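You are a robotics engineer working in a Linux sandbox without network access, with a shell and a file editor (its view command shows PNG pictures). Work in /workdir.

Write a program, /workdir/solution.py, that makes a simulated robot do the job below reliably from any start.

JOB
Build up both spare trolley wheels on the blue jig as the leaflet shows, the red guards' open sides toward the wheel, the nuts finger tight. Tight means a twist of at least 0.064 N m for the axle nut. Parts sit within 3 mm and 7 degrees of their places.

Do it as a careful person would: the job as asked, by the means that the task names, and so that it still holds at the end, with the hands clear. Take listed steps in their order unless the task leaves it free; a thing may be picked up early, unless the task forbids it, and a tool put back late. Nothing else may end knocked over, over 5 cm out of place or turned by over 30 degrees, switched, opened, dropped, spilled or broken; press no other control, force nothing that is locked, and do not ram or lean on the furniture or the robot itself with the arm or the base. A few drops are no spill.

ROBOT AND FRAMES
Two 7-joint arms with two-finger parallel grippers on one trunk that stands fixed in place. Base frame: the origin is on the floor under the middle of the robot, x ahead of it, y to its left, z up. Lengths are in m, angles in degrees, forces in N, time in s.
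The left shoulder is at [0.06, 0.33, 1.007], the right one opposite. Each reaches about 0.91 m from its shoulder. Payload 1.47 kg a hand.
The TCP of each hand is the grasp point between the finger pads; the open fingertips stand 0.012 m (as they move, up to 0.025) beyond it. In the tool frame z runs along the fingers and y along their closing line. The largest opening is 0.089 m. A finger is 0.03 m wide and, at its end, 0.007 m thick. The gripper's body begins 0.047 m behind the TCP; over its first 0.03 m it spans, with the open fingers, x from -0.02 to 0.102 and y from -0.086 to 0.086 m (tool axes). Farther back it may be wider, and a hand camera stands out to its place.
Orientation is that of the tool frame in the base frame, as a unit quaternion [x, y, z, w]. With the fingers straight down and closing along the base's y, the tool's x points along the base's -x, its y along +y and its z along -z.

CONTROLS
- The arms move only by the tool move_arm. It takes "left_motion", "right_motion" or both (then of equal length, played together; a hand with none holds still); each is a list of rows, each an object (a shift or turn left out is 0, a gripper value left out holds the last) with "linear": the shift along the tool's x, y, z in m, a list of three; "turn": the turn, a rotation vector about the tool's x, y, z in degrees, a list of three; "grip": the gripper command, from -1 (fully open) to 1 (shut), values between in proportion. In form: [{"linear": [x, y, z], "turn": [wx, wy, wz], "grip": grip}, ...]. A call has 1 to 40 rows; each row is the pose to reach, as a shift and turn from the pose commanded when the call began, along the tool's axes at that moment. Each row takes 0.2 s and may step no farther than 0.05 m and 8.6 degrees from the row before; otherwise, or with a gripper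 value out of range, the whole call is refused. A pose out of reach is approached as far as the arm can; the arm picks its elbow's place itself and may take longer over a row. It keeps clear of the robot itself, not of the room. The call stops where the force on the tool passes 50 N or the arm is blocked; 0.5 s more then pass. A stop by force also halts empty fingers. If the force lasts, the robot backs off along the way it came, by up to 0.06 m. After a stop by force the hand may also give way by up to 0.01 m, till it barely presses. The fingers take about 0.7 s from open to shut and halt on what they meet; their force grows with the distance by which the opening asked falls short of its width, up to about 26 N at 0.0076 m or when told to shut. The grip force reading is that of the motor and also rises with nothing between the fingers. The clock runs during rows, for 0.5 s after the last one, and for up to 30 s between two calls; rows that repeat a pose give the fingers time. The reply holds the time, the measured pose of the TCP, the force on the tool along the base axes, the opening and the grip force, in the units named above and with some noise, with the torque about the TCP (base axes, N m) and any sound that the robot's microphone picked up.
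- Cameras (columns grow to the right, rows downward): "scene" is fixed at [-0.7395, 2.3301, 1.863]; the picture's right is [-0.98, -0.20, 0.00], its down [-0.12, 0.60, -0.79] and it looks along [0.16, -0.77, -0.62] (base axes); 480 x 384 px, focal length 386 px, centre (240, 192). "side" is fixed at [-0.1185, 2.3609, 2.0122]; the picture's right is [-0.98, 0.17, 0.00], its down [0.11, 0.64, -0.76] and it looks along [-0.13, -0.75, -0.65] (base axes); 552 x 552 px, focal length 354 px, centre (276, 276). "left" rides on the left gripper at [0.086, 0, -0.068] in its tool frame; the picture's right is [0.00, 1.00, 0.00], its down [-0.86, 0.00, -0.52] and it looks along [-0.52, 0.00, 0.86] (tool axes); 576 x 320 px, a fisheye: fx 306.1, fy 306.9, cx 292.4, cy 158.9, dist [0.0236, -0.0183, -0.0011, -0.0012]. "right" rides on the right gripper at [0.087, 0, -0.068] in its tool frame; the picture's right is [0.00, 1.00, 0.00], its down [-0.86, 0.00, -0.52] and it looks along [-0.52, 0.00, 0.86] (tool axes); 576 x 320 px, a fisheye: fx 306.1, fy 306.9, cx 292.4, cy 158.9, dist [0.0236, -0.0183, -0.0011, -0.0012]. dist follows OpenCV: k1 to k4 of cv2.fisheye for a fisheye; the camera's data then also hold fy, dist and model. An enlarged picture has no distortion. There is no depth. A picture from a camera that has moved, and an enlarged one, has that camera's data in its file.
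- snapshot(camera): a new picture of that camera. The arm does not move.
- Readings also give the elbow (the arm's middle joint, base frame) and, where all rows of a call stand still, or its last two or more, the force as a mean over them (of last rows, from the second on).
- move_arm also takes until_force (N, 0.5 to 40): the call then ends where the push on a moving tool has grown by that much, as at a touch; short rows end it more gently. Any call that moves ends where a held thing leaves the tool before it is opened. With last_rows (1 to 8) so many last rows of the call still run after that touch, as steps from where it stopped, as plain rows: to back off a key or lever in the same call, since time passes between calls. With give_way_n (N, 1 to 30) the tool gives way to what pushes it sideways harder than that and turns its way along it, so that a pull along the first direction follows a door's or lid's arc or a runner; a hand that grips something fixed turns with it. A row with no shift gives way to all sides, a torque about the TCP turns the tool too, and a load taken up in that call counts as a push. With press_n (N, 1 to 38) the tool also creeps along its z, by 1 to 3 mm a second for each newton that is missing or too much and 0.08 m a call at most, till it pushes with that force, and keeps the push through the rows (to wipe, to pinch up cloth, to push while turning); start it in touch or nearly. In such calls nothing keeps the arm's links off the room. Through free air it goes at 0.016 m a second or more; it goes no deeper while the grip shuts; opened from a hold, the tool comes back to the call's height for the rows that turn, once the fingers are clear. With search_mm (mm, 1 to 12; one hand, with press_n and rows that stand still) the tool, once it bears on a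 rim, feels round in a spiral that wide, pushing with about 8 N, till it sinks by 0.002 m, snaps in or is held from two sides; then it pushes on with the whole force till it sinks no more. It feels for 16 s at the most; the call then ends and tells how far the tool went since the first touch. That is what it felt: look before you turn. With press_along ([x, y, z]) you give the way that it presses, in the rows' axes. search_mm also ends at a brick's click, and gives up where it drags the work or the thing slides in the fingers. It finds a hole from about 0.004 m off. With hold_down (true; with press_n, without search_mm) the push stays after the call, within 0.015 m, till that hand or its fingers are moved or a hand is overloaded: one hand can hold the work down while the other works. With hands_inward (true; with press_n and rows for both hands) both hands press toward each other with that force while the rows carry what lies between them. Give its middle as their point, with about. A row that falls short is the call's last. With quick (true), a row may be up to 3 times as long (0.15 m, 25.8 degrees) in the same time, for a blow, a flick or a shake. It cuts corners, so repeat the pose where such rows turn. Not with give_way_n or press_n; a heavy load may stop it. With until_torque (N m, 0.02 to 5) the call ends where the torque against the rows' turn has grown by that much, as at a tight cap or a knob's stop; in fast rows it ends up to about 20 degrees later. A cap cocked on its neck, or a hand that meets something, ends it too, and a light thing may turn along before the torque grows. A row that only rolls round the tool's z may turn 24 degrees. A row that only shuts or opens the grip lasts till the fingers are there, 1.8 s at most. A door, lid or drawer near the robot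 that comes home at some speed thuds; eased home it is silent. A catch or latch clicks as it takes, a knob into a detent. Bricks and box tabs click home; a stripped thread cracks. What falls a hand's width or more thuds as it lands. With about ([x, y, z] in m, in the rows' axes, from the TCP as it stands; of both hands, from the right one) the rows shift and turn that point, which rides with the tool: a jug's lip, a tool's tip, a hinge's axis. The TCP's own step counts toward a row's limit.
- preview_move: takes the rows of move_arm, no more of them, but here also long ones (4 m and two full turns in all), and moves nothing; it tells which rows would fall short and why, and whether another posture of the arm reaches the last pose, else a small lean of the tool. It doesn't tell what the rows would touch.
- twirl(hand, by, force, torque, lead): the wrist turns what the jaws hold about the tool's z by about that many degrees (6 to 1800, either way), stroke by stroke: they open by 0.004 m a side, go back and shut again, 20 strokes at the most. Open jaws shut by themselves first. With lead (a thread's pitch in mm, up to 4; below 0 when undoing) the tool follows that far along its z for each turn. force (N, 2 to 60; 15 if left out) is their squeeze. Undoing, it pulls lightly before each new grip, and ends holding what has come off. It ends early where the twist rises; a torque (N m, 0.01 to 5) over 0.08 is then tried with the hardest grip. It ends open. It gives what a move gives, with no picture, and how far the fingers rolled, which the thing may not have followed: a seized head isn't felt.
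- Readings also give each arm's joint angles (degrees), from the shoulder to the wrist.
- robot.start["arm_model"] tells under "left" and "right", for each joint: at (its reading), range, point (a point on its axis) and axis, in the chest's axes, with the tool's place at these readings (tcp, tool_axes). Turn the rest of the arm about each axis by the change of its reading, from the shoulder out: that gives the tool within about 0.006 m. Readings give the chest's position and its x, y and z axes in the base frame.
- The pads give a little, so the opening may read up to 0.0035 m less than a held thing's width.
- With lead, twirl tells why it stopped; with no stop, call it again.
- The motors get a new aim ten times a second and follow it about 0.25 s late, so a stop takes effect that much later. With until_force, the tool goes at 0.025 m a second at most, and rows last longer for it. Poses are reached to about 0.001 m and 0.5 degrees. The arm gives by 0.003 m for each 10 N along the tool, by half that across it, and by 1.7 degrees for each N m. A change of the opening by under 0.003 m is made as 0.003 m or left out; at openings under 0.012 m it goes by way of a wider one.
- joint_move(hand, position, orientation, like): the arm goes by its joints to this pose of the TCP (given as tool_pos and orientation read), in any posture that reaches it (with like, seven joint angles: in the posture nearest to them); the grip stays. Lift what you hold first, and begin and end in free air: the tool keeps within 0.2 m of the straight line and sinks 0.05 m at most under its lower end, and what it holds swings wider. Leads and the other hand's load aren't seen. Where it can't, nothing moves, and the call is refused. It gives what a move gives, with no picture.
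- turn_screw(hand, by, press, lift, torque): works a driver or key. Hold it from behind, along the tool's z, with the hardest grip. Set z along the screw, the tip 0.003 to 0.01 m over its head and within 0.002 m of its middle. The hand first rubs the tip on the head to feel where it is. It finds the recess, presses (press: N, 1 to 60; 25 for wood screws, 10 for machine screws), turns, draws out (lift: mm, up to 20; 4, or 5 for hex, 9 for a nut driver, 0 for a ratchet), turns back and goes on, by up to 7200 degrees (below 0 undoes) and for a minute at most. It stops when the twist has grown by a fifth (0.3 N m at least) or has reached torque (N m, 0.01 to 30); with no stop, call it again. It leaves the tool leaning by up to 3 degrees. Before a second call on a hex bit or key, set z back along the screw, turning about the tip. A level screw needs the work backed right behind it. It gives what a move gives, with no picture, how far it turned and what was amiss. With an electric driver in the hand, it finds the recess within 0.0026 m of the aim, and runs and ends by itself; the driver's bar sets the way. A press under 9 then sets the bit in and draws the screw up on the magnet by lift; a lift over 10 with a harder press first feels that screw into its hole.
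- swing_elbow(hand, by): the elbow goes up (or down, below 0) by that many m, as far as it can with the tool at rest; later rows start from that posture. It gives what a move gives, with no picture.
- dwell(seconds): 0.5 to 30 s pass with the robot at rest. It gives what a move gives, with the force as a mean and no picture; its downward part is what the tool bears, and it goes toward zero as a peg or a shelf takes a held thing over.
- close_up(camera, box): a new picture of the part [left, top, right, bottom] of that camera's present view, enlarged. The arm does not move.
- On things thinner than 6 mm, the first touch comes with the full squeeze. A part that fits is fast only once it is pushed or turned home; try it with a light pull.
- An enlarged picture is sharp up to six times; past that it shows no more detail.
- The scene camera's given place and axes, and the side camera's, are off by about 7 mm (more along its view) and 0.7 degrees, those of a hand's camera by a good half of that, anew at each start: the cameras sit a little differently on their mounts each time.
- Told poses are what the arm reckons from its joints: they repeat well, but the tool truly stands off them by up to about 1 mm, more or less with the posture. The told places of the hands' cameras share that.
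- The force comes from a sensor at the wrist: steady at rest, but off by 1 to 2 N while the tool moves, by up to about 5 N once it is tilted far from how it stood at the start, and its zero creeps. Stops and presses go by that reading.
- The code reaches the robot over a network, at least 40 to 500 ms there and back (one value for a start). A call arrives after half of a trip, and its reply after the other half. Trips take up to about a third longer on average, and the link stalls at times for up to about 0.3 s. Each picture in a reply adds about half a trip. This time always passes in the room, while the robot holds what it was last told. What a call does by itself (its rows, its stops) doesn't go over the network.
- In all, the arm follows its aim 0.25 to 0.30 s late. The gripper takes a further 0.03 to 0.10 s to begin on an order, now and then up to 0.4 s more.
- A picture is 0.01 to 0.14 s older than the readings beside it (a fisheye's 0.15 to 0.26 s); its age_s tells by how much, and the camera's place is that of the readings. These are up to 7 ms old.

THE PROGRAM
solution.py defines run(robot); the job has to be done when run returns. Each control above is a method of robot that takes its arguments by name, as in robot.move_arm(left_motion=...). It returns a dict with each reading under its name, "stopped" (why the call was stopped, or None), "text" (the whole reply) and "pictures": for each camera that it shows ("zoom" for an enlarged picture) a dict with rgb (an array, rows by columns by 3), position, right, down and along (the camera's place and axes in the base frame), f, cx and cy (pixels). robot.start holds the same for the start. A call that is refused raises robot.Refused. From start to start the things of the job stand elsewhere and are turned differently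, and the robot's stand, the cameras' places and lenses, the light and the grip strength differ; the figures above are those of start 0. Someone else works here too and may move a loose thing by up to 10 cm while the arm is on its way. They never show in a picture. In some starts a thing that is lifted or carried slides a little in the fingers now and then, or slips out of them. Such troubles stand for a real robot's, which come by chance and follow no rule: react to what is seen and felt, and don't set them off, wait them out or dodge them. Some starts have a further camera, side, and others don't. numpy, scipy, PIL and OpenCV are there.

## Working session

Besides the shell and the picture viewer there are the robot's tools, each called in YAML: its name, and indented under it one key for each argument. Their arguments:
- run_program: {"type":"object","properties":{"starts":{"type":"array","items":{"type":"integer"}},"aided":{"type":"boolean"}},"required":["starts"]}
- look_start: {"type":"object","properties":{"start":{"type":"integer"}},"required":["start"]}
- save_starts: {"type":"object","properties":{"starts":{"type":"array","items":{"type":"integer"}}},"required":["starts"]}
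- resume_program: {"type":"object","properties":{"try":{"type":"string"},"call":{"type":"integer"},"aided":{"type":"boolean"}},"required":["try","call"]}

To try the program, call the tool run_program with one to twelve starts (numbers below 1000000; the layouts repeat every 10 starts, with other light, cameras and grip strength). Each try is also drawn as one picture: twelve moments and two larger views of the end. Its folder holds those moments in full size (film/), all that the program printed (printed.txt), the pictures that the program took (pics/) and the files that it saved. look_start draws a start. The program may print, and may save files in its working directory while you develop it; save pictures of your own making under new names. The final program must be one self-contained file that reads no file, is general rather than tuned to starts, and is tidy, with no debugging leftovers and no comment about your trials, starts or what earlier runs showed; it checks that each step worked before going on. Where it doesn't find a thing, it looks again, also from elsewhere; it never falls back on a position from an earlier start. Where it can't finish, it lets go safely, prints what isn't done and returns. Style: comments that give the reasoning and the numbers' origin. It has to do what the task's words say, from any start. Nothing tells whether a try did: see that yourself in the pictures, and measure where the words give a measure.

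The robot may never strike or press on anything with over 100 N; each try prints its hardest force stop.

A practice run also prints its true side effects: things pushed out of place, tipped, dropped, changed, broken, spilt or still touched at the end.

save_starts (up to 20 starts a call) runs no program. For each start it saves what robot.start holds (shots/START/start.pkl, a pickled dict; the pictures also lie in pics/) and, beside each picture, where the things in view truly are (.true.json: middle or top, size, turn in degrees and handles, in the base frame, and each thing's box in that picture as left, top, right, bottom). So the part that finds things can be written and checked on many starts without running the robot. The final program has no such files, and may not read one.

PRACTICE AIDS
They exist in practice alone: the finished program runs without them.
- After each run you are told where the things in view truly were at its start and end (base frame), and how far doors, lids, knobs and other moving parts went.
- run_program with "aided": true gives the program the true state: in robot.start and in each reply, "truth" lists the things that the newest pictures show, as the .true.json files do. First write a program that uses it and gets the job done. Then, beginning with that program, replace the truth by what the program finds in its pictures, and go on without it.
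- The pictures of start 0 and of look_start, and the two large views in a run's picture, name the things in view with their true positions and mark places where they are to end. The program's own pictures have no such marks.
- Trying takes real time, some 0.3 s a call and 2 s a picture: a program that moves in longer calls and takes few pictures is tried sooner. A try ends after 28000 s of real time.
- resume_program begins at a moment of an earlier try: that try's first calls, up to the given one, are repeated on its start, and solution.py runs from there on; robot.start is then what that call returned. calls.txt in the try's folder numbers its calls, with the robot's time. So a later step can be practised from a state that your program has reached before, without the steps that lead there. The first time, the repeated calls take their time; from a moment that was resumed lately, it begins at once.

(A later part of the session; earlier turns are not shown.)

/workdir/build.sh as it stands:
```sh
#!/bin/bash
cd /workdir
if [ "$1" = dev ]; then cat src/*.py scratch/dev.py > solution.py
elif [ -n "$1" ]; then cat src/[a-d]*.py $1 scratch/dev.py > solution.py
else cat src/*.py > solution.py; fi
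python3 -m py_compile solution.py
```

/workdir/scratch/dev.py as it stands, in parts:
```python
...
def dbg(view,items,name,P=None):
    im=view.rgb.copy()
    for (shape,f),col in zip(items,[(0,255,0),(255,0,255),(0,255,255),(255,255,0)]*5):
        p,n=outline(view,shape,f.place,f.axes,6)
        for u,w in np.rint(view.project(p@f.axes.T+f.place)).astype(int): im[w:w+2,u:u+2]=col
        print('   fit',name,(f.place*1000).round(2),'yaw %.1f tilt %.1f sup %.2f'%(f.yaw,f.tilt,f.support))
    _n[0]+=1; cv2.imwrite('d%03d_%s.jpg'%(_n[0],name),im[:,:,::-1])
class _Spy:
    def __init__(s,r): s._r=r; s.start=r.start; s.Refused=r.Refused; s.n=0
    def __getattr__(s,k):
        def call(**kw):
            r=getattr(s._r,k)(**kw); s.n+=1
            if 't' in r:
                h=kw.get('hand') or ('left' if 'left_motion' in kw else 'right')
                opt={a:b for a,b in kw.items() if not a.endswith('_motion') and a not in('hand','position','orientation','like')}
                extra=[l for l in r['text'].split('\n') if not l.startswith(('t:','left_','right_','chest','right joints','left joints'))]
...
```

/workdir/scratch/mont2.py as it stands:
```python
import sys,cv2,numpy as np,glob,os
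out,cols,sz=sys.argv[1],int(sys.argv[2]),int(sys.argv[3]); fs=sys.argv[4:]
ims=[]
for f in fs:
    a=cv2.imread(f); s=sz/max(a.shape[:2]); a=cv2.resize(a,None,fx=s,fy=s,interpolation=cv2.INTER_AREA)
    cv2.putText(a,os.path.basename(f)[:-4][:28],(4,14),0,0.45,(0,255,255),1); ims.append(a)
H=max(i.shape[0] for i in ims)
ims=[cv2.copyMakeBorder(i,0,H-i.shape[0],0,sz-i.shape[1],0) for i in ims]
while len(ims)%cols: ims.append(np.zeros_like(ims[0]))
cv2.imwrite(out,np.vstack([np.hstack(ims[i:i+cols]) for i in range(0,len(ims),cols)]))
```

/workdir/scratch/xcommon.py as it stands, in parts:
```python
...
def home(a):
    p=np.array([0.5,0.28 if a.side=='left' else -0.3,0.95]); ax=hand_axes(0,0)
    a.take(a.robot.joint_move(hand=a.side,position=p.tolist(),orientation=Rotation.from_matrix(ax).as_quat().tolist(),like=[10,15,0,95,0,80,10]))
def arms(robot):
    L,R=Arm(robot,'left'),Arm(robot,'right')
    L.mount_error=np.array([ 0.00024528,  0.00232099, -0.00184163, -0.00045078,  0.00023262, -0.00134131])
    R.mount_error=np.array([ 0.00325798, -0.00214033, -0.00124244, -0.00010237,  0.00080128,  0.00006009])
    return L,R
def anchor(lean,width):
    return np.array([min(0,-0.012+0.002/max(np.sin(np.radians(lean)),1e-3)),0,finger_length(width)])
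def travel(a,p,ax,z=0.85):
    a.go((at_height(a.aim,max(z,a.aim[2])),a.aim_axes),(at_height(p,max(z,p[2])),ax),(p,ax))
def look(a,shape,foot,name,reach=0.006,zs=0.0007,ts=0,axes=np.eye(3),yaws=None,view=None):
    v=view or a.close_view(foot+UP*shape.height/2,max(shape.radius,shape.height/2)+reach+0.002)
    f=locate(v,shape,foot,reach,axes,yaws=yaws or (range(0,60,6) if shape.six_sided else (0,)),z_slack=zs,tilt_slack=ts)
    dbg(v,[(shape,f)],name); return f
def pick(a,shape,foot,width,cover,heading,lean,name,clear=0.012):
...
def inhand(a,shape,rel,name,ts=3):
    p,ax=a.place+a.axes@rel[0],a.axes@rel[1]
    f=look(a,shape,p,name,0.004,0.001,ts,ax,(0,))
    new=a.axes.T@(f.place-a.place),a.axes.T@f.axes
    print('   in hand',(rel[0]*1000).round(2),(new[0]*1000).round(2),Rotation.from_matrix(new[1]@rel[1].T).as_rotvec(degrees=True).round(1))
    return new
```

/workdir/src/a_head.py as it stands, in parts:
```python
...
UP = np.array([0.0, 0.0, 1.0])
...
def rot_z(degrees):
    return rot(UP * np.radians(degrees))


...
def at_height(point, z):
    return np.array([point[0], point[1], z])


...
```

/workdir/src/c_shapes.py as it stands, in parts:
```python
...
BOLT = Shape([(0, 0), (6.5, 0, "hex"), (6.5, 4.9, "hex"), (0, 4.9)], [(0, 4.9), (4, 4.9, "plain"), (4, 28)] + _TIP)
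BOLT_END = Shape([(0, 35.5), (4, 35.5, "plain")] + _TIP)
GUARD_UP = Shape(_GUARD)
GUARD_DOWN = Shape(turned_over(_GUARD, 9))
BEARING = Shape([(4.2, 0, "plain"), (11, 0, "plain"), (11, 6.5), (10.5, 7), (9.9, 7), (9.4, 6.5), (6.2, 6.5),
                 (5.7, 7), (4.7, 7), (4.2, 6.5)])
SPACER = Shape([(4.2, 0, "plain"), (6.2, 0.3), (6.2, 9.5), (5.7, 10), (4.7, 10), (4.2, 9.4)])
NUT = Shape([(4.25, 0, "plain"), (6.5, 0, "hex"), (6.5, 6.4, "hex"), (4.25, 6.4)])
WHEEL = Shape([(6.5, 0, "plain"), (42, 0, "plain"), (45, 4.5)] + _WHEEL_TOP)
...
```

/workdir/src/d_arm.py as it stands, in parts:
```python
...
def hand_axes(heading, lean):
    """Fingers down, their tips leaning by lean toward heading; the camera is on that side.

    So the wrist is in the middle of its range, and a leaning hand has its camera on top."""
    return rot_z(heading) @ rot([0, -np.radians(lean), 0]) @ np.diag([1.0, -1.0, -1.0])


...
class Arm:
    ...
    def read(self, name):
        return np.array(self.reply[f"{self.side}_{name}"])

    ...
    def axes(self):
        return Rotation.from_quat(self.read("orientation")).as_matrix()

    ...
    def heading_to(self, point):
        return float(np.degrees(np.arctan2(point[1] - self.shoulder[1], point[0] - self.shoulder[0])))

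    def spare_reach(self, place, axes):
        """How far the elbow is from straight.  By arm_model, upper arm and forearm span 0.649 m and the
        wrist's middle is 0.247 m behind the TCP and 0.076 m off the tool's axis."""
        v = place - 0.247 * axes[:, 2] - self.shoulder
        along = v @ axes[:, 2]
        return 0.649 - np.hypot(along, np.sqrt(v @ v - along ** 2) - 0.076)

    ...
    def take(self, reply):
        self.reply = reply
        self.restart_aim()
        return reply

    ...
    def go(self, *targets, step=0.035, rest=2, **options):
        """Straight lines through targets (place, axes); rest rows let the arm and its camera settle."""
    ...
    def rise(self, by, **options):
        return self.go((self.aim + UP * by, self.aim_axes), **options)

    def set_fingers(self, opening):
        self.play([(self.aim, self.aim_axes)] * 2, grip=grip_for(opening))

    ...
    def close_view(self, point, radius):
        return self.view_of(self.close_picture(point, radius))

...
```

View /workdir/scratch/a.png

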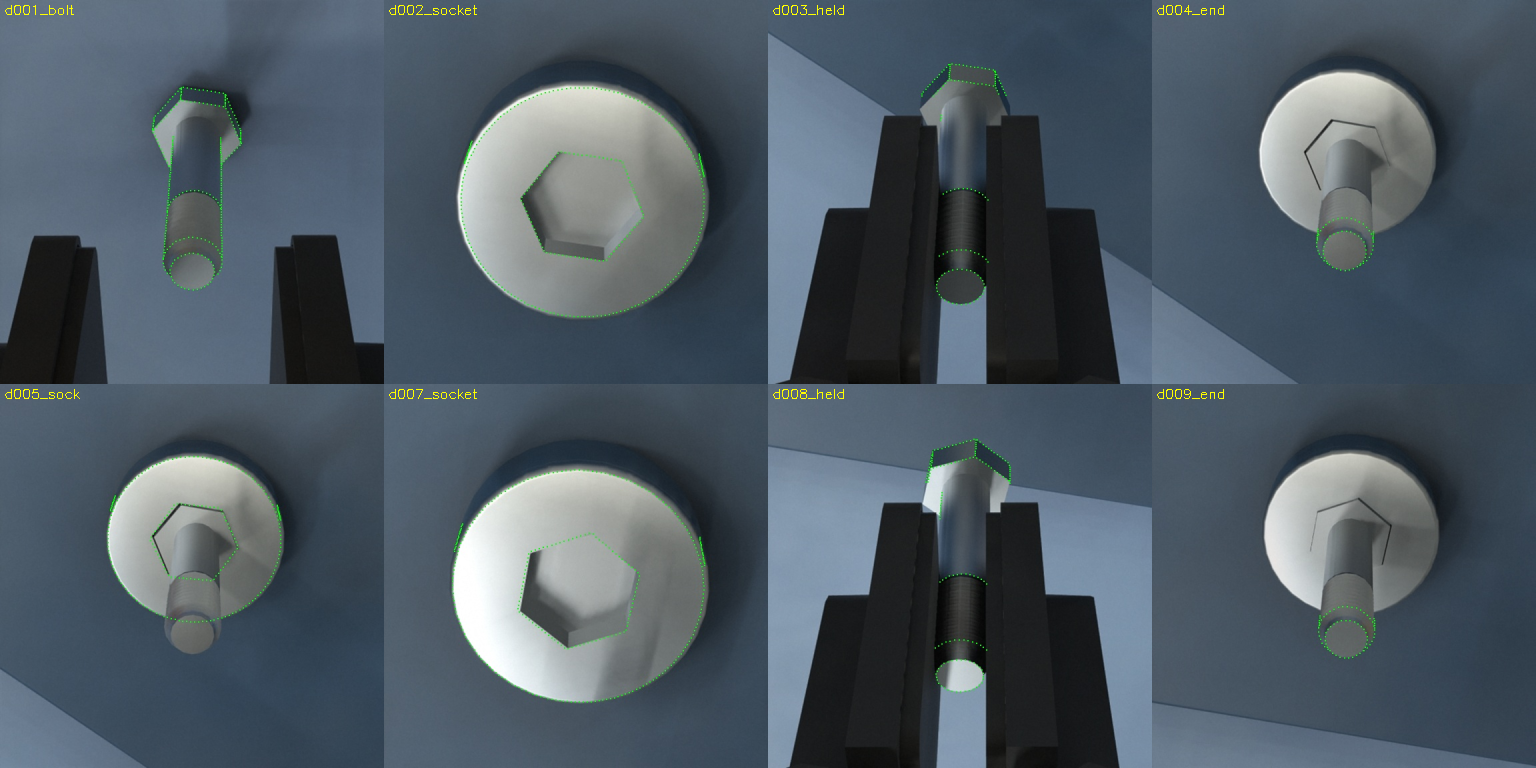

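```bash
cd /workdir
python3 - <<'E'
s=open('/workdir/scratch/dev.py').read()
s=s.replace("def __init__(s,r): s._r=r; s.start=r.start; s.Refused=r.Refused; s.n=0","""def __init__(s,r):
        s._r=r; s.start=dict(r.start); s.Refused=r.Refused; s.n=0
        if 'arm_model' not in s.start or 'left' not in s.start.get('pictures',{}):
            print('resumed',list(s.start)[:3])
            s.start.update(r.dwell(seconds=0.5))
            s.start['arm_model']={'left':{'point':[[0.06,0.33,0]]},'right':{'point':[[0.06,-0.33,0]]}}
            s.start['pictures']={h:r.snapshot(camera=h)['pictures'][h] for h in('left','right')}""")
open('/workdir/scratch/dev.py','w').write(s)
s=open('/workdir/scratch/xcommon.py').read()
s=s.replace("min(0,-0.012+0.002/max(np.sin(np.radians(lean)),1e-3))","min(0,-0.015+0.003/max(np.sin(np.radians(lean)),1e-3))")
s+='''
def least_lean(a,points,width):
    for lean in np.arange(0,60,1.0):
        if all(a.spare_reach(p-hand_axes(a.heading_to(p),lean)@anchor(lean,width),hand_axes(a.heading_to(p),lean))>0.008 for p in points): break
    return lean
def place(a,shape,rel,foot,seat,release,lean,width,name,below=None):
    h=a.heading_to(foot); ax=hand_axes(h,lean); tcp=lambda p:p-ax@rel[0]
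    tip=foot+UP*BOLT.height; back=rot_z(h)@[shape.radius+0.012,0,0]
    travel(a,tcp(tip+UP*0.008-back),ax)
    v=a.close_view(tip-UP*0.005,0.02)
    e=look(a,BOLT_END,foot,name+'_end',0.003,0.0003,view=v)
    rel=inhand(a,shape,rel,name+'_held')
    # lowest point on the axis
    low=shape.height-0.003 if shape is GUARD_DOWN else 0
    tip=e.place+UP*BOLT.height
    a.go((tcp(tip+UP*0.008),ax),(tcp(tip+UP*0.003),ax),rest=1)
    print('off',((a.place+a.axes@rel[0]-tip)*1000).round(2))
    a.go((tcp(tip-UP*(0.004+low)),ax),(tcp(e.place+UP*release),ax),step=0.0015,until_force=4,rest=0)
    print('off',((a.place+a.axes@rel[0]-e.place-UP*seat)*1000).round(2))
    a.set_fingers(width+0.008)
    a.go((a.aim+UP*(tip[2]+0.032-a.aim[2]),ax),(at_height(a.aim-rot_z(h)@[0.02,0,0],tip[2]+0.035),ax))
    v=a.close_view(foot+UP*(seat+0.012),max(shape.radius+0.006,0.025))
    f=look(a,shape,e.place+UP*seat,name+'_done',0.003,0.001,2,view=v); e2=look(a,BOLT_END,e.place,name+'_end2',0.003,0.0003,view=v)
    print('seated',((f.place-e2.place-UP*seat)*1000).round(2))
'''
open('/workdir/scratch/xcommon.py','w').write(s)
E
cat scratch/xcommon.py > scratch/x3.py; cat >> scratch/x3.py <<'E'
def run(robot):
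    L,R=arms(robot); home(R)
    S=[np.array([0.685,0.030,0.760]),np.array([0.685,-0.10,0.760])]
    def do(a,shape,ps,width,cover,seat,release,name):
        for p,s in zip(ps,S):
            p=np.array(p); lean=least_lean(a,[p+UP*0.02,at_height(s,0.83)],width); print('=====',name,lean)
            rel=pick(a,shape,p,width,cover,a.heading_to(p),lean,name)
            place(a,shape,rel,s,seat,release,lean,width,name)
    do(L,GUARD_UP,[[0.615,0.172,0.758],[0.595,0.256,0.758]],0.052,0.006,0.005,0.004,'gup'); L.rise(0.05); home(L)
    do(R,BEARING,[[0.627,-0.225,0.758],[0.637,-0.28,0.758]],0.022,0.0045,0.008,0.0135,'bear')
    do(R,SPACER,[[0.685,-0.215,0.758],[0.694,-0.27,0.758]],0.0124,0.007,0.015,0.014,'spacer'); R.rise(0.03); home(R)
    do(L,WHEEL,[[0.904,0.173,0.74],[0.81,0.03,0.74]],0.029,0.0045,0.008,0.007,'wheel'); L.rise(0.05); home(L)
    do(R,BEARING,[[0.647,-0.335,0.758],[0.657,-0.39,0.758]],0.022,0.004,0.025,0.024,'bear2'); R.rise(0.03); home(R)
    do(L,GUARD_DOWN,[[0.699,0.192,0.752],[0.679,0.276,0.752]],0.052,0.0045,0.026,0.025,'gdown'); L.rise(0.05); home(L)
E
./build.sh scratch/x3.py
```

```text
(no output)
```

resume_program:
  try: "007_start0"
  call: 42
  aided: true

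```text
start 0: the program ran to its end; ended at 343 s after 182 calls; force stops 0; side effects: none; picture: runs/008_start0/film.png
truly, at the start (base frame, m): axle bolt middle [0.605, -0.129, 0.761], turned -22.0 degrees; thread guard middle [0.595, 0.256, 0.762], turned 13.0 degrees; thread guard middle [0.679, 0.276, 0.756], turned 13.0 degrees; ball bearing middle [0.628, -0.225, 0.761], turned 10.0 degrees; ball bearing middle [0.637, -0.28, 0.761], turned 10.0 degrees; brass spacer middle [0.685, -0.215, 0.763], turned 10.0 degrees; spare wheel middle [0.81, 0.03, 0.752], turned -119.0 degrees; axle bolt middle [0.562, -0.358, 0.761], turned -72.0 degrees; thread guard middle [0.615, 0.172, 0.762], turned 13.0 degrees; thread guard middle [0.699, 0.192, 0.756], turned 13.0 degrees; ball bearing middle [0.647, -0.335, 0.761], turned 10.0 degrees; ball bearing middle [0.657, -0.39, 0.761], turned 10.0 degrees; brass spacer middle [0.695, -0.27, 0.763], turned 10.0 degrees; spare wheel middle [0.904, 0.173, 0.752], turned -93.0 degrees; axle nut middle [0.704, -0.325, 0.761], turned 10.0 degrees; axle nut middle [0.714, -0.38, 0.761], turned 10.0 degrees
truly, at the end (base frame, m): axle bolt middle [0.685, -0.1, 0.781], turned -29.0 degrees; thread guard middle [0.685, -0.1, 0.769], turned -13.0 degrees; thread guard middle [0.669, 0.192, 0.759], turned 1.0 degrees; spare wheel middle [0.685, -0.1, 0.78], turned -131.0 degrees; axle bolt middle [0.685, 0.03, 0.781], turned -30.0 degrees; thread guard middle [0.685, 0.03, 0.769], turned 4.0 degrees; thread guard middle [0.685, 0.03, 0.79], turned -1.0 degrees; ball bearing middle [0.685, -0.1, 0.79], turned 31.0 degrees; spare wheel middle [0.685, 0.029, 0.78], turned -108.0 degrees; axle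 nut middle [0.704, -0.325, 0.761], turned 10.0 degrees; axle nut middle [0.714, -0.38, 0.761], turned 10.0 degrees; guard board middle [0.647, 0.224, 0.752], turned -77.0 degrees; axle parts board middle [0.699, -0.298, 0.751], turned -80.0 degrees; pink box left front ear middle [0.564, 0.526, 0.741], turned to -0.0 degrees (shut 90.0, open 0.0); pink box inner wall middle [0.675, 0.472, 0.741], turned to 0.0 degrees (shut 90.0, open 0.0); pink box wall top middle [0.675, 0.499, 0.741], turned to -0.0 degrees (shut 90.0, open 0.0)
truly, parts that move: pink box left front ear turns from 90 (shut) to 0 (open) degrees: -0 at the start, -0 to -0 on the way, -0 at the end; pink box inner wall turns from 90 (shut) to 0 (open) degrees: 0 at the start, 0 to 0 on the way, 0 at the end; pink box wall top turns from 90 (shut) to 0 (open) degrees: -0 at the start, -0 to -0 on the way, -0 at the end
-0.3, -0.1] op 0.0517 g 25.5 
off [ 0.13 -0.48  2.93]
#160 t319 move_arm left {'until_force': 4} [0.6845, 0.0306, 0.8143] F [0.2, 0.1, 0.7] op 0.0517 g 26.5 stopped in row 14 (left hand): the force on the tool changed by as much as was asked; the commanded pose now lies on the row's line, as far along as the tool got
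off [-0.37 -0.08  1.83]
#161 t320 move_arm left  [0.6845, 0.0306, 0.8142] F [0.2, -0.2, 0.2] op 0.0599 g 0.0 
#162 t321 move_arm left  [0.6663, 0.0392, 0.8372] F [0.3, -0.1, -0.2] op 0.0599 g 0.1 
   fit gdown_done [684.48  29.85 785.25] yaw -0.0 tilt 0.1 sup 0.74
   fit gdown_end2 [684.92  29.39 759.9 ] yaw 0.0 tilt 0.0 sup 0.72
seated [-0.45  0.46 -0.65]
===== gdown 11.0
#164 t325 move_arm left  [0.6743, 0.2768, 0.7959] F [0.1, -0.2, -0.2] op 0.0641 g 0.0 
   fit gdown [678.43 275.37 751.89] yaw 0.0 tilt 0.0 sup 0.73
#166 t326 move_arm left  [0.6736, 0.2755, 0.7873] F [0.1, -0.1, 0.1] op 0.0641 g 0.0 
#167 t327 move_arm left {'until_force': 6} [0.674, 0.2763, 0.7788] F [0.3, 0.0, -0.1] op 0.0641 g 0.1 
#168 t328 move_arm left  [0.6739, 0.2763, 0.7788] F [0.2, -0.2, 0.3] op 0.0508 g 25.4 
#169 t330 move_arm left  [0.6741, 0.2763, 0.7934] F [0.4, -0.1, -0.2] op 0.0508 g 25.9 
#170 t332 move_arm left  [0.6642, 0.131, 0.8503] F [0.4, -0.1, 0.1] op 0.0 g 19.6 stopped in row 7 (left hand): the held thing left the tool; the commanded pose is now the measured one
   fit gdown_end [ 685. -100.  760.] yaw 0.0 tilt 0.0 sup 0.00
   fit gdown_held [663.74 128.99 823.38] yaw -12.0 tilt 1.8 sup 0.07
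   in hand [-0.7   0.5  27.29] [-5.01  2.07 26.45] [-1.4 -1.1 -0.3]
#173 t334 move_arm left  [0.6856, -0.0986, 0.832] F [0.1, -0.3, -0.1] op 0.0 g 20.4 
off [-0.55 -0.39  2.88]
#174 t336 move_arm left {'until_force': 4} [0.6858, -0.0984, 0.8272] F [0.4, 0.0, 0.8] op 0.0 g 20.6 stopped in row 8 (left hand): the force on the tool changed by as much as was asked; the commanded pose now lies on the row's line, as far along as the tool got
off [-0.4  -0.17 14.28]
#175 t338 move_arm left  [0.6858, -0.0985, 0.8267] F [0.4, 0.0, -0.2] op 0.0599 g 0.2 
#176 t339 move_arm left  [0.6693, -0.0871, 0.8371] F [0.3, -0.2, 0.0] op 0.0599 g 0.1 
   fit gdown_done [685.46 -95.22 786.06] yaw -0.0 tilt 0.3 sup 0.10
   fit gdown_end2 [ 684.42 -100.45  759.98] yaw 0.0 tilt 0.0 sup 0.73
seated [1.04 5.23 0.08]
#178 t341 move_arm left  [0.6692, -0.0871, 0.8871] F [0.3, -0.4, -0.1] op 0.0599 g 0.0 
#179 t343 joint_move left  [0.4997, 0.2805, 0.9498] F [0.6, -0.3, 0.0] op 0.0599 g 0.0
```

```bash
cd /workdir/runs/008_start0; grep -v '^#\|fit' printed.txt | cut -c1-120 | tr '\n' ' ' | sed 's/=====/\n==/g; s/  */ /g'; echo; grep 'stopped' printed.txt | cut -c1-130 | head -30 | awk '{print $1,$4,$(NF-9),$(NF-8),$(NF-7)}' | tr '\n' ';'; grep fit printed.txt | awk '{print $2,$NF}' | tr '\n' ';'; python3 ../../scratch/mont2.py ../../scratch/a.png 6 256 $(ls d*.jpg | awk 'int((NR-1)/5)%2==1 && NR<=60' | grep '_held\|_done\|_end.jpg')
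```

```text
resumed ['stopped', 'text', 't'] 
== gup 0.0 in hand [-0.64 0.16 25.64] [-0.86 1. 25.37] [-0.1 -0.1 -0. ] off [ 0.33 -0.23 3.52] off [-0.09 -0.38 -0.17] seated [ 0.15 -0.19 -0.21] 
== gup 11.0 in hand [-0.73 0.1 25.64] [-0.27 0.79 25.77] [0. 0.1 0. ] off [0.6 0.1 2.37] off [-0.24 -0.09 -0.64] seated [-0.22 0.08 -0.81] 
== bear 3.0 in hand [-0.22 0.27 27.71] [-0.16 -0.18 27.41] [-0. 0.3 0. ] off [-0.22 0.36 2.92] off [-0.12 0.36 5.32] seated [-0.25 0.09 0.05] 
== bear 0.0 in hand [-0.37 -0.37 27.89] [ 0.41 -0.19 27.99] [0.2 0.2 0. ] off [0.23 0.56 2.41] off [-0.37 -0.14 4.71] seated [-0.24 -0.18 -0.06] 
== spacer 3.0 in hand [ 0.14 -0.47 28.13] [-0.15 -0.02 28.13] [0.2 0.2 0. ] off [0.58 0.36 2.89] off [ 0.08 0.26 -0.41] seated [ 0.06 0.1 -0.43] 
== spacer 0.0 in hand [ 0.39 0.21 28.09] [ 0.54 0.06 28.38] [-0.1 0.2 0. ] off [0.13 1.07 2.14] off [ 0.39 -0.12 -0.66] seated [ 0.14 0.04 -0.08] 
== wheel 39.0 in hand [-23. -0.29 39.76] [-23.08 0.99 40.17] [0. 0.4 0. ] off [ 0.23 -0.61 2.91] off [ 0.33 -0.61 -0.29] seated [ 0.13 -0.56 -0.18] 
== wheel 23.0 in hand [-15.16 -0.27 42.92] [-15.3 0.96 43.22] [-0.3 0.1 -0.1] off [-0.19 -0.14 2.51] off [ 0.51 -0.24 -0.19] seated [ 0.56 -0.15 -0.26] 
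== bear2 3.0 in hand [ 0.36 -0.08 28.23] [ 0.05 -0.13 28.04] [0.2 0.2 0. ] off [ 0.93 -0.37 2.74] off [ 0.63 -0.17 4.34] seated [-0.09 -0.03 -0.05] 
== bear2 0.0 in hand [-0.06 0.05 27.4 ] [-0.28 -0.21 26.92] [ 0.2 0.2 -0. ] off [0.42 0. 2.37] off [0.42 0. 4.77] seated [-0.27 -0.23 1.74] 
== gdown 0.0 in hand [ 0.36 -0.05 26.43] [ 0.3 1.12 26.46] [-0.4 0.1 -0. ] off [ 0.13 -0.48 2.93] off [-0.37 -0.08 1.83] seated [-0.45 0.46 -0.65] 
== gdown 11.0 in hand [-0.7 0.5 27.29] [-5.01 2.07 26.45] [-1.4 -1.1 -0.3] off [-0.55 -0.39 2.88] off [-0.4 -0.17 14.28] seated [1.04 5.23 0.08] 
gup 0.81;gup_end 0.71;gup_held 0.81;gup_done 0.79;gup_end2 0.76;gup 0.80;gup_end 0.81;gup_held 0.80;gup_done 0.80;gup_end2 0.78;bear 0.65;bear_end 0.60;bear_held 0.64;bear_done 0.53;bear_end2 0.66;bear 0.66;bear_end 0.66;bear_held 0.69;bear_done 0.56;bear_end2 0.73;spacer 0.88;spacer_end 0.68;spacer_held 0.83;spacer_done 0.58;spacer_end2 0.62;spacer 0.83;spacer_end 0.72;spacer_held 0.81;spacer_done 0.57;spacer_end2 0.66;wheel 0.74;wheel_end 0.83;wheel_held 0.74;wheel_done 0.78;wheel_end2 0.96;wheel 0.70;wheel_end 0.88;wheel_held 0.67;wheel_done 0.70;wheel_end2 0.66;bear2 0.65;bear2_end 0.68;bear2_held 0.62;bear2_done 0.59;bear2_end2 0.66;bear2 0.65;bear2_end 0.64;bear2_held 0.69;bear2_done 0.39;bear2_end2 0.64;gdown 0.77;gdown_end 0.78;gdown_held 0.91;gdown_done 0.74;gdown_end2 0.72;gdown 0.73;gdown_end 0.00;gdown_held 0.07;gdown_done 0.10;gdown_end2 0.73;awk: cmd. line:1: (FILENAME=- FNR=1) fatal: attempt to access field -5
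```

View /workdir/scratch/a.png

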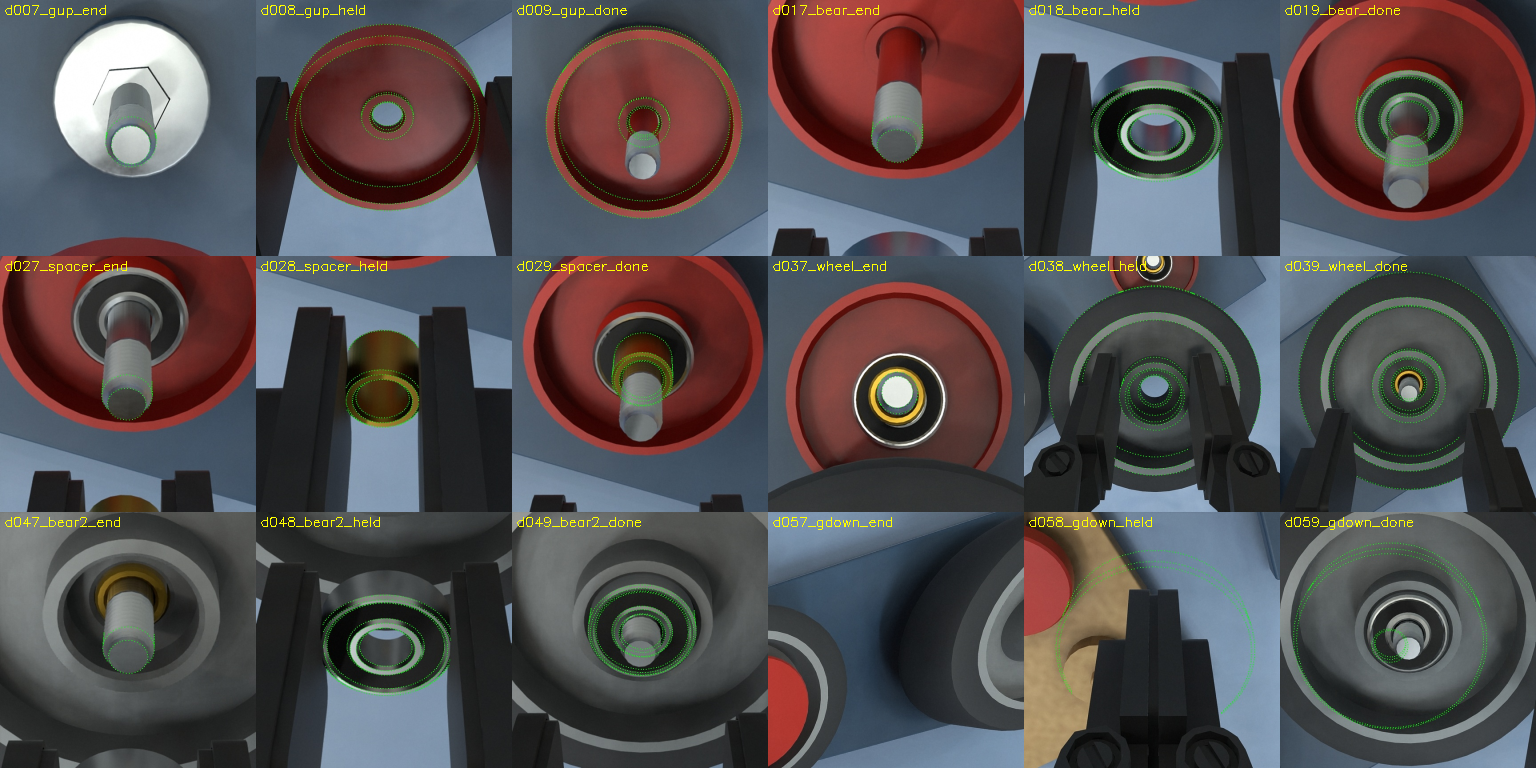

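```bash
cd /workdir
cat scratch/xcommon.py > scratch/x4.py; cat >> scratch/x4.py <<'E'
def run(robot):
    L,R=arms(robot)
    L.go((np.array([0.62,0.2,0.86]),hand_axes(-10,0))); v=L.close_view(np.array([0.669,0.192,0.76]),0.06); dbg(v,[],'fallen'); home(L)
    s=np.array([0.685,0.030,0.760]); p=np.array([0.704,-0.325,0.758])
    R.set_fingers(0.025)
    rel=pick(R,NUT,p,0.013,0.0045,-20,0,'nut')
    a=R; h=a.heading_to(s); ax=hand_axes(h,0); tcp=lambda p:p-ax@rel[0]
    tip=s+UP*BOLT.height; back=rot_z(h)@[0.018,0,0]
    travel(a,tcp(tip+UP*0.006-back),ax,0.84)
    e=look(a,BOLT_END,s,'end',0.003,0.0003); rel=inhand(a,NUT,rel,'held'); tip=e.place+UP*BOLT.height
    a.go((tcp(tip+UP*0.004),ax),(tcp(tip+UP*0.002),ax)); print('spare',a.spare_reach(a.aim,ax),a.read('joint angles'))
    print('off',((a.place+a.axes@rel[0]-tip)*1000).round(2))
    a.go((tcp(tip-UP*0.006),ax),step=0.0007,until_force=3,rest=0)
    print('off',((a.place+a.axes@rel[0]-tip)*1000).round(2))
    for k in range(3):
        r=a.take(robot.twirl(hand='right',by=1800,force=15,torque=0.1,lead=1.25)); print(r['text']); print([k for k in r])
        print('off',((a.place+a.axes@rel[0]-tip)*1000).round(2))
        v=a.close_view(tip,0.02); look(a,NUT,s+UP*0.036,'nut',0.004,0.002,view=v); look(a,BOLT_END,s,'end',0.003,0.0003,view=v)
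    a.set_fingers(0.03); a.go((a.aim+UP*0.012,a.aim_axes),(a.aim+UP*0.015-back,a.aim_axes))
    v=a.close_view(tip,0.02); look(a,NUT,s+UP*0.036,'nut',0.004,0.002,view=v); look(a,BOLT_END,s,'end',0.003,0.0003,view=v)
E
./build.sh scratch/x4.py
```

```text
(no output)
```

resume_program:
  try: "008_start0"
  call: 182
  aided: true

```text
start 0: the program ran to its end; ended at 456 s after 27 calls; force stops 0; side effects: none; picture: runs/009_start0/film.png
truly, at the start (base frame, m): axle bolt middle [0.605, -0.129, 0.761], turned -22.0 degrees; thread guard middle [0.595, 0.256, 0.762], turned 13.0 degrees; thread guard middle [0.679, 0.276, 0.756], turned 13.0 degrees; ball bearing middle [0.628, -0.225, 0.761], turned 10.0 degrees; ball bearing middle [0.637, -0.28, 0.761], turned 10.0 degrees; brass spacer middle [0.685, -0.215, 0.763], turned 10.0 degrees; spare wheel middle [0.81, 0.03, 0.752], turned -119.0 degrees; axle bolt middle [0.562, -0.358, 0.761], turned -72.0 degrees; thread guard middle [0.615, 0.172, 0.762], turned 13.0 degrees; thread guard middle [0.699, 0.192, 0.756], turned 13.0 degrees; ball bearing middle [0.647, -0.335, 0.761], turned 10.0 degrees; ball bearing middle [0.657, -0.39, 0.761], turned 10.0 degrees; brass spacer middle [0.695, -0.27, 0.763], turned 10.0 degrees; spare wheel middle [0.904, 0.173, 0.752], turned -93.0 degrees; axle nut middle [0.704, -0.325, 0.761], turned 10.0 degrees; axle nut middle [0.714, -0.38, 0.761], turned 10.0 degrees
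truly, at the end (base frame, m): axle bolt middle [0.685, -0.1, 0.781], turned -30.0 degrees; thread guard middle [0.685, -0.1, 0.769], turned -15.0 degrees; thread guard middle [0.679, 0.276, 0.756], turned 13.0 degrees; ball bearing middle [0.685, -0.1, 0.771], turned 40.0 degrees; spare wheel middle [0.81, 0.03, 0.752], turned -119.0 degrees; axle bolt middle [0.685, 0.03, 0.781], turned -34.0 degrees; thread guard middle [0.685, 0.03, 0.769], turned -12.0 degrees; thread guard middle [0.699, 0.192, 0.756], turned 13.0 degrees; ball bearing middle [0.685, 0.03, 0.788], turned 42.0 degrees; brass spacer middle [0.685, -0.1, 0.78], turned 25.0 degrees; spare wheel middle [0.685, 0.031, 0.78], turned -110.0 degrees; axle nut middle [0.685, 0.03, 0.799], turned -124.0 degrees; wheel jig middle [0.685, -0.035, 0.752], turned -90.0 degrees; guard board middle [0.647, 0.224, 0.752], turned -77.0 degrees; pink box left front ear middle [0.564, 0.526, 0.741], turned to -0.0 degrees (shut 90.0, open 0.0); axle parts board middle [0.699, -0.298, 0.751], turned -80.0 degrees
truly, parts that move: pink box left front ear turns from 90 (shut) to 0 (open) degrees: -0 at the start, -0 to -0 on the way, -0 at the end; pink box inner wall turns from 90 (shut) to 0 (open) degrees: 0 at the start, 0 to 0 on the way, 0 at the end; pink box wall top turns from 90 (shut) to 0 (open) degrees: -0 at the start, -0 to -0 on the way, -0 at the end
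l_pos', 'left_orientation', 'left_force', 'left_mean force', 'left_torque', 'left_opening', 'left_grasp_force', 'left_joint angles', 'left_elbow', 'right_tool_pos', 'right_orientation', 'right_force', 'right_mean force', 'right_torque', 'right_opening', 'right_grasp_force', 'right_joint angles', 'right_elbow', 'chest position', 'chest axes', 'fingers rolled', 'strokes', 'truth', 'pictures']
off [ 0.1   0.06 -6.08]
   fit nut [684.63  29.43 795.85] yaw 0.9 tilt 0.0 sup 0.88
   fit end [684.63  29.46 760.01] yaw -0.0 tilt 0.0 sup 0.45
#20 t452 twirl right {'by': 1800, 'force': 15, 'torque': 0.1, 'lead': 1.25} [0.6848, 0.0296, 0.8231] F [0.0, -0.1, -0.1] op 0.0212 g 0.1 fingers rolled: 2.0 strokes: 2 stopped: the twist at the wrist rose to the torque asked for
t: 452.5
left_tool_pos: [0.4999, 0.2802, 0.9503]
left_orientation: [1.0, 0.0, 0.0, 0.001]
left_force: [0.5, 0.0, 0.0]
left_mean force: [0.35, -0.06, -0.05]
left_torque: [0.0, 0.06, 0.0]
left_opening: 0.0367
left_grasp_force: 0.0
left_joint angles: [10.5, -4.0, -4.1, 124.2, -0.2, 59.8, 6.6]
left_elbow: [0.092, 0.3278, 1.3029]
right_tool_pos: [0.6848, 0.0296, 0.8231]
right_orientation: [-0.645, 0.764, -0.001, 0.01]
right_force: [0.0, -0.1, -0.1]
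right_mean force: [0.09, -0.14, -0.14]
right_torque: [0.03, -0.03, 0.0]
right_opening: 0.0212
right_grasp_force: 0.1
right_joint angles: [33.9, 66.2, -11.3, 38.6, 10.8, 74.7, 126.3]
right_elbow: [0.306, -0.177, 1.0779]
chest position: [-0.0, -0.0001, 1.0069]
chest axes: [[1.0, 0.0, 0.0], [0.0, 1.0, 0.0], [0.0, 0.0, 1.0]]
fingers rolled: 2.0
strokes: 2
stopped: the twist at the wrist rose to the torque asked for
['stopped', 'text', 't', 'left_tool_pos', 'left_orientation', 'left_force', 'left_mean force', 'left_torque', 'left_opening', 'left_grasp_force', 'left_joint angles', 'left_elbow', 'right_tool_pos', 'right_orientation', 'right_force', 'right_mean force', 'right_torque', 'right_opening', 'right_grasp_force', 'right_joint angles', 'right_elbow', 'chest position', 'chest axes', 'fingers rolled', 'strokes', 'truth', 'pictures']
off [ 0.18 -0.01 -6.08]
   fit nut [684.42  29.71 796.09] yaw 56.3 tilt 0.0 sup 0.85
   fit end [684.46  29.92 760.08] yaw -0.0 tilt 0.0 sup 0.46
#22 t454 move_arm right  [0.6848, 0.0296, 0.8231] F [0.1, -0.1, -0.2] op 0.0304 g 0.1 
#23 t456 move_arm right  [0.6696, 0.0207, 0.8381] F [0.2, 0.4, -0.6] op 0.0304 g 0.0 
   fit nut [684.17  29.39 796.11] yaw 56.2 tilt 0.0 sup 0.81
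   fit end [684.26  29.68 760.01] yaw -0.0 tilt 0.0 sup 0.46
```

```bash
cd /workdir/runs/009_start0; head -3 ../008_start0/calls.txt; tail -2 ../008_start0/calls.txt; cat calls.txt | sed -n '1p;$p'; grep '^#\|^off\|fit\|spare\|hand' printed.txt | cut -c1-220 | head -32; python3 ../../scratch/mont2.py ../../scratch/a.png 4 384 d001* d003* d004* d005* d007* d009* d011*  d012*
```

```text
1 3.9 s joint_move
2 7.9 s joint_move
3 9.3 s move_arm
223 341.0 s move_arm
224 343.1 s joint_move
1 3.9 s joint_move
209 455.6 s close_up
#1 t285 move_arm left  [0.6197, 0.1999, 0.8594] F [0.3, 0.1, -0.3] op 0.0367 g 0.0 
#3 t287 joint_move left  [0.4999, 0.2806, 0.9502] F [0.5, -0.1, -0.6] op 0.0367 g 0.1 
#4 t288 move_arm right  [0.6564, -0.3912, 0.7855] F [0.0, -0.4, 0.0] op 0.0256 g 0.2 
#5 t290 move_arm right  [0.7036, -0.3251, 0.8014] F [-0.1, -0.1, 0.4] op 0.0256 g 0.0 
   fit nut [ 704.53 -325.49  758.51] yaw 10.2 tilt 0.0 sup 0.94
#7 t292 move_arm right  [0.7045, -0.3249, 0.7941] F [0.2, 0.0, 0.4] op 0.0256 g 0.1 
#8 t293 move_arm right {'until_force': 6} [0.7046, -0.3251, 0.7858] F [-0.4, -0.4, 0.4] op 0.0256 g 0.0 
#9 t294 move_arm right  [0.7046, -0.3251, 0.7857] F [-0.3, -0.5, 0.3] op 0.0128 g 26.0 
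#10 t296 move_arm right  [0.7046, -0.3251, 0.8001] F [0.0, -0.7, -0.3] op 0.0128 g 25.4 
#11 t299 move_arm right  [0.67, 0.0214, 0.8347] F [-0.2, -0.4, -0.2] op 0.0128 g 25.5 
   fit end [685.06  30.04 759.94] yaw 0.0 tilt 0.0 sup 0.54
   fit held [669.82  21.24 807.65] yaw 59.8 tilt 0.1 sup 0.90
   in hand [ 0.01  0.41 27.19] [-0.12  0.03 27.05] [0.1 0.3 0. ]
#14 t301 move_arm right  [0.6848, 0.0295, 0.8305] F [0.0, -0.4, -0.3] op 0.0128 g 26.0 
spare -0.00032137519558983474 [29.1 72.7  3.4 24.7 -3.2 82.7  0.5]
off [-0.42 -0.59  1.32]
#15 t303 move_arm right {'until_force': 3} [0.6847, 0.0294, 0.8287] F [-0.1, -0.5, 0.0] op 0.0128 g 26.0 stopped in row 4 (right hand): the force on the tool changed by as much as was asked; the commanded pose now lies o
off [-0.52 -0.69 -0.48]
#16 t366 twirl right {'by': 1800, 'force': 15, 'torque': 0.1, 'lead': 1.25} [0.6846, 0.0308, 0.826] F [0.5, -0.4, 0.2] op 0.0209 g 0.0 fingers rolled: 558.0 strokes: 9
off [-0.22  1.11 -3.18]
   fit nut [684.    29.7  799.78] yaw 29.3 tilt 0.0 sup 0.85
   fit end [688.98  32.5  759.96] yaw 0.0 tilt 0.0 sup 0.19
#18 t441 twirl right {'by': 1800, 'force': 15, 'torque': 0.1, 'lead': 1.25} [0.6848, 0.0296, 0.8231] F [0.4, -0.1, 0.1] op 0.0232 g 0.0 fingers rolled: 1031.0 strokes: 8 stopped: the twist at the wrist rose to the torque
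off [ 0.1   0.06 -6.08]
   fit nut [684.63  29.43 795.85] yaw 0.9 tilt 0.0 sup 0.88
   fit end [684.63  29.46 760.01] yaw -0.0 tilt 0.0 sup 0.45
#20 t452 twirl right {'by': 1800, 'force': 15, 'torque': 0.1, 'lead': 1.25} [0.6848, 0.0296, 0.8231] F [0.0, -0.1, -0.1] op 0.0212 g 0.1 fingers rolled: 2.0 strokes: 2 stopped: the twist at the wrist rose to the torque a
off [ 0.18 -0.01 -6.08]
   fit nut [684.42  29.71 796.09] yaw 56.3 tilt 0.0 sup 0.85
   fit end [684.46  29.92 760.08] yaw -0.0 tilt 0.0 sup 0.46
#22 t454 move_arm right  [0.6848, 0.0296, 0.8231] F [0.1, -0.1, -0.2] op 0.0304 g 0.1 
#23 t456 move_arm right  [0.6696, 0.0207, 0.8381] F [0.2, 0.4, -0.6] op 0.0304 g 0.0 
```

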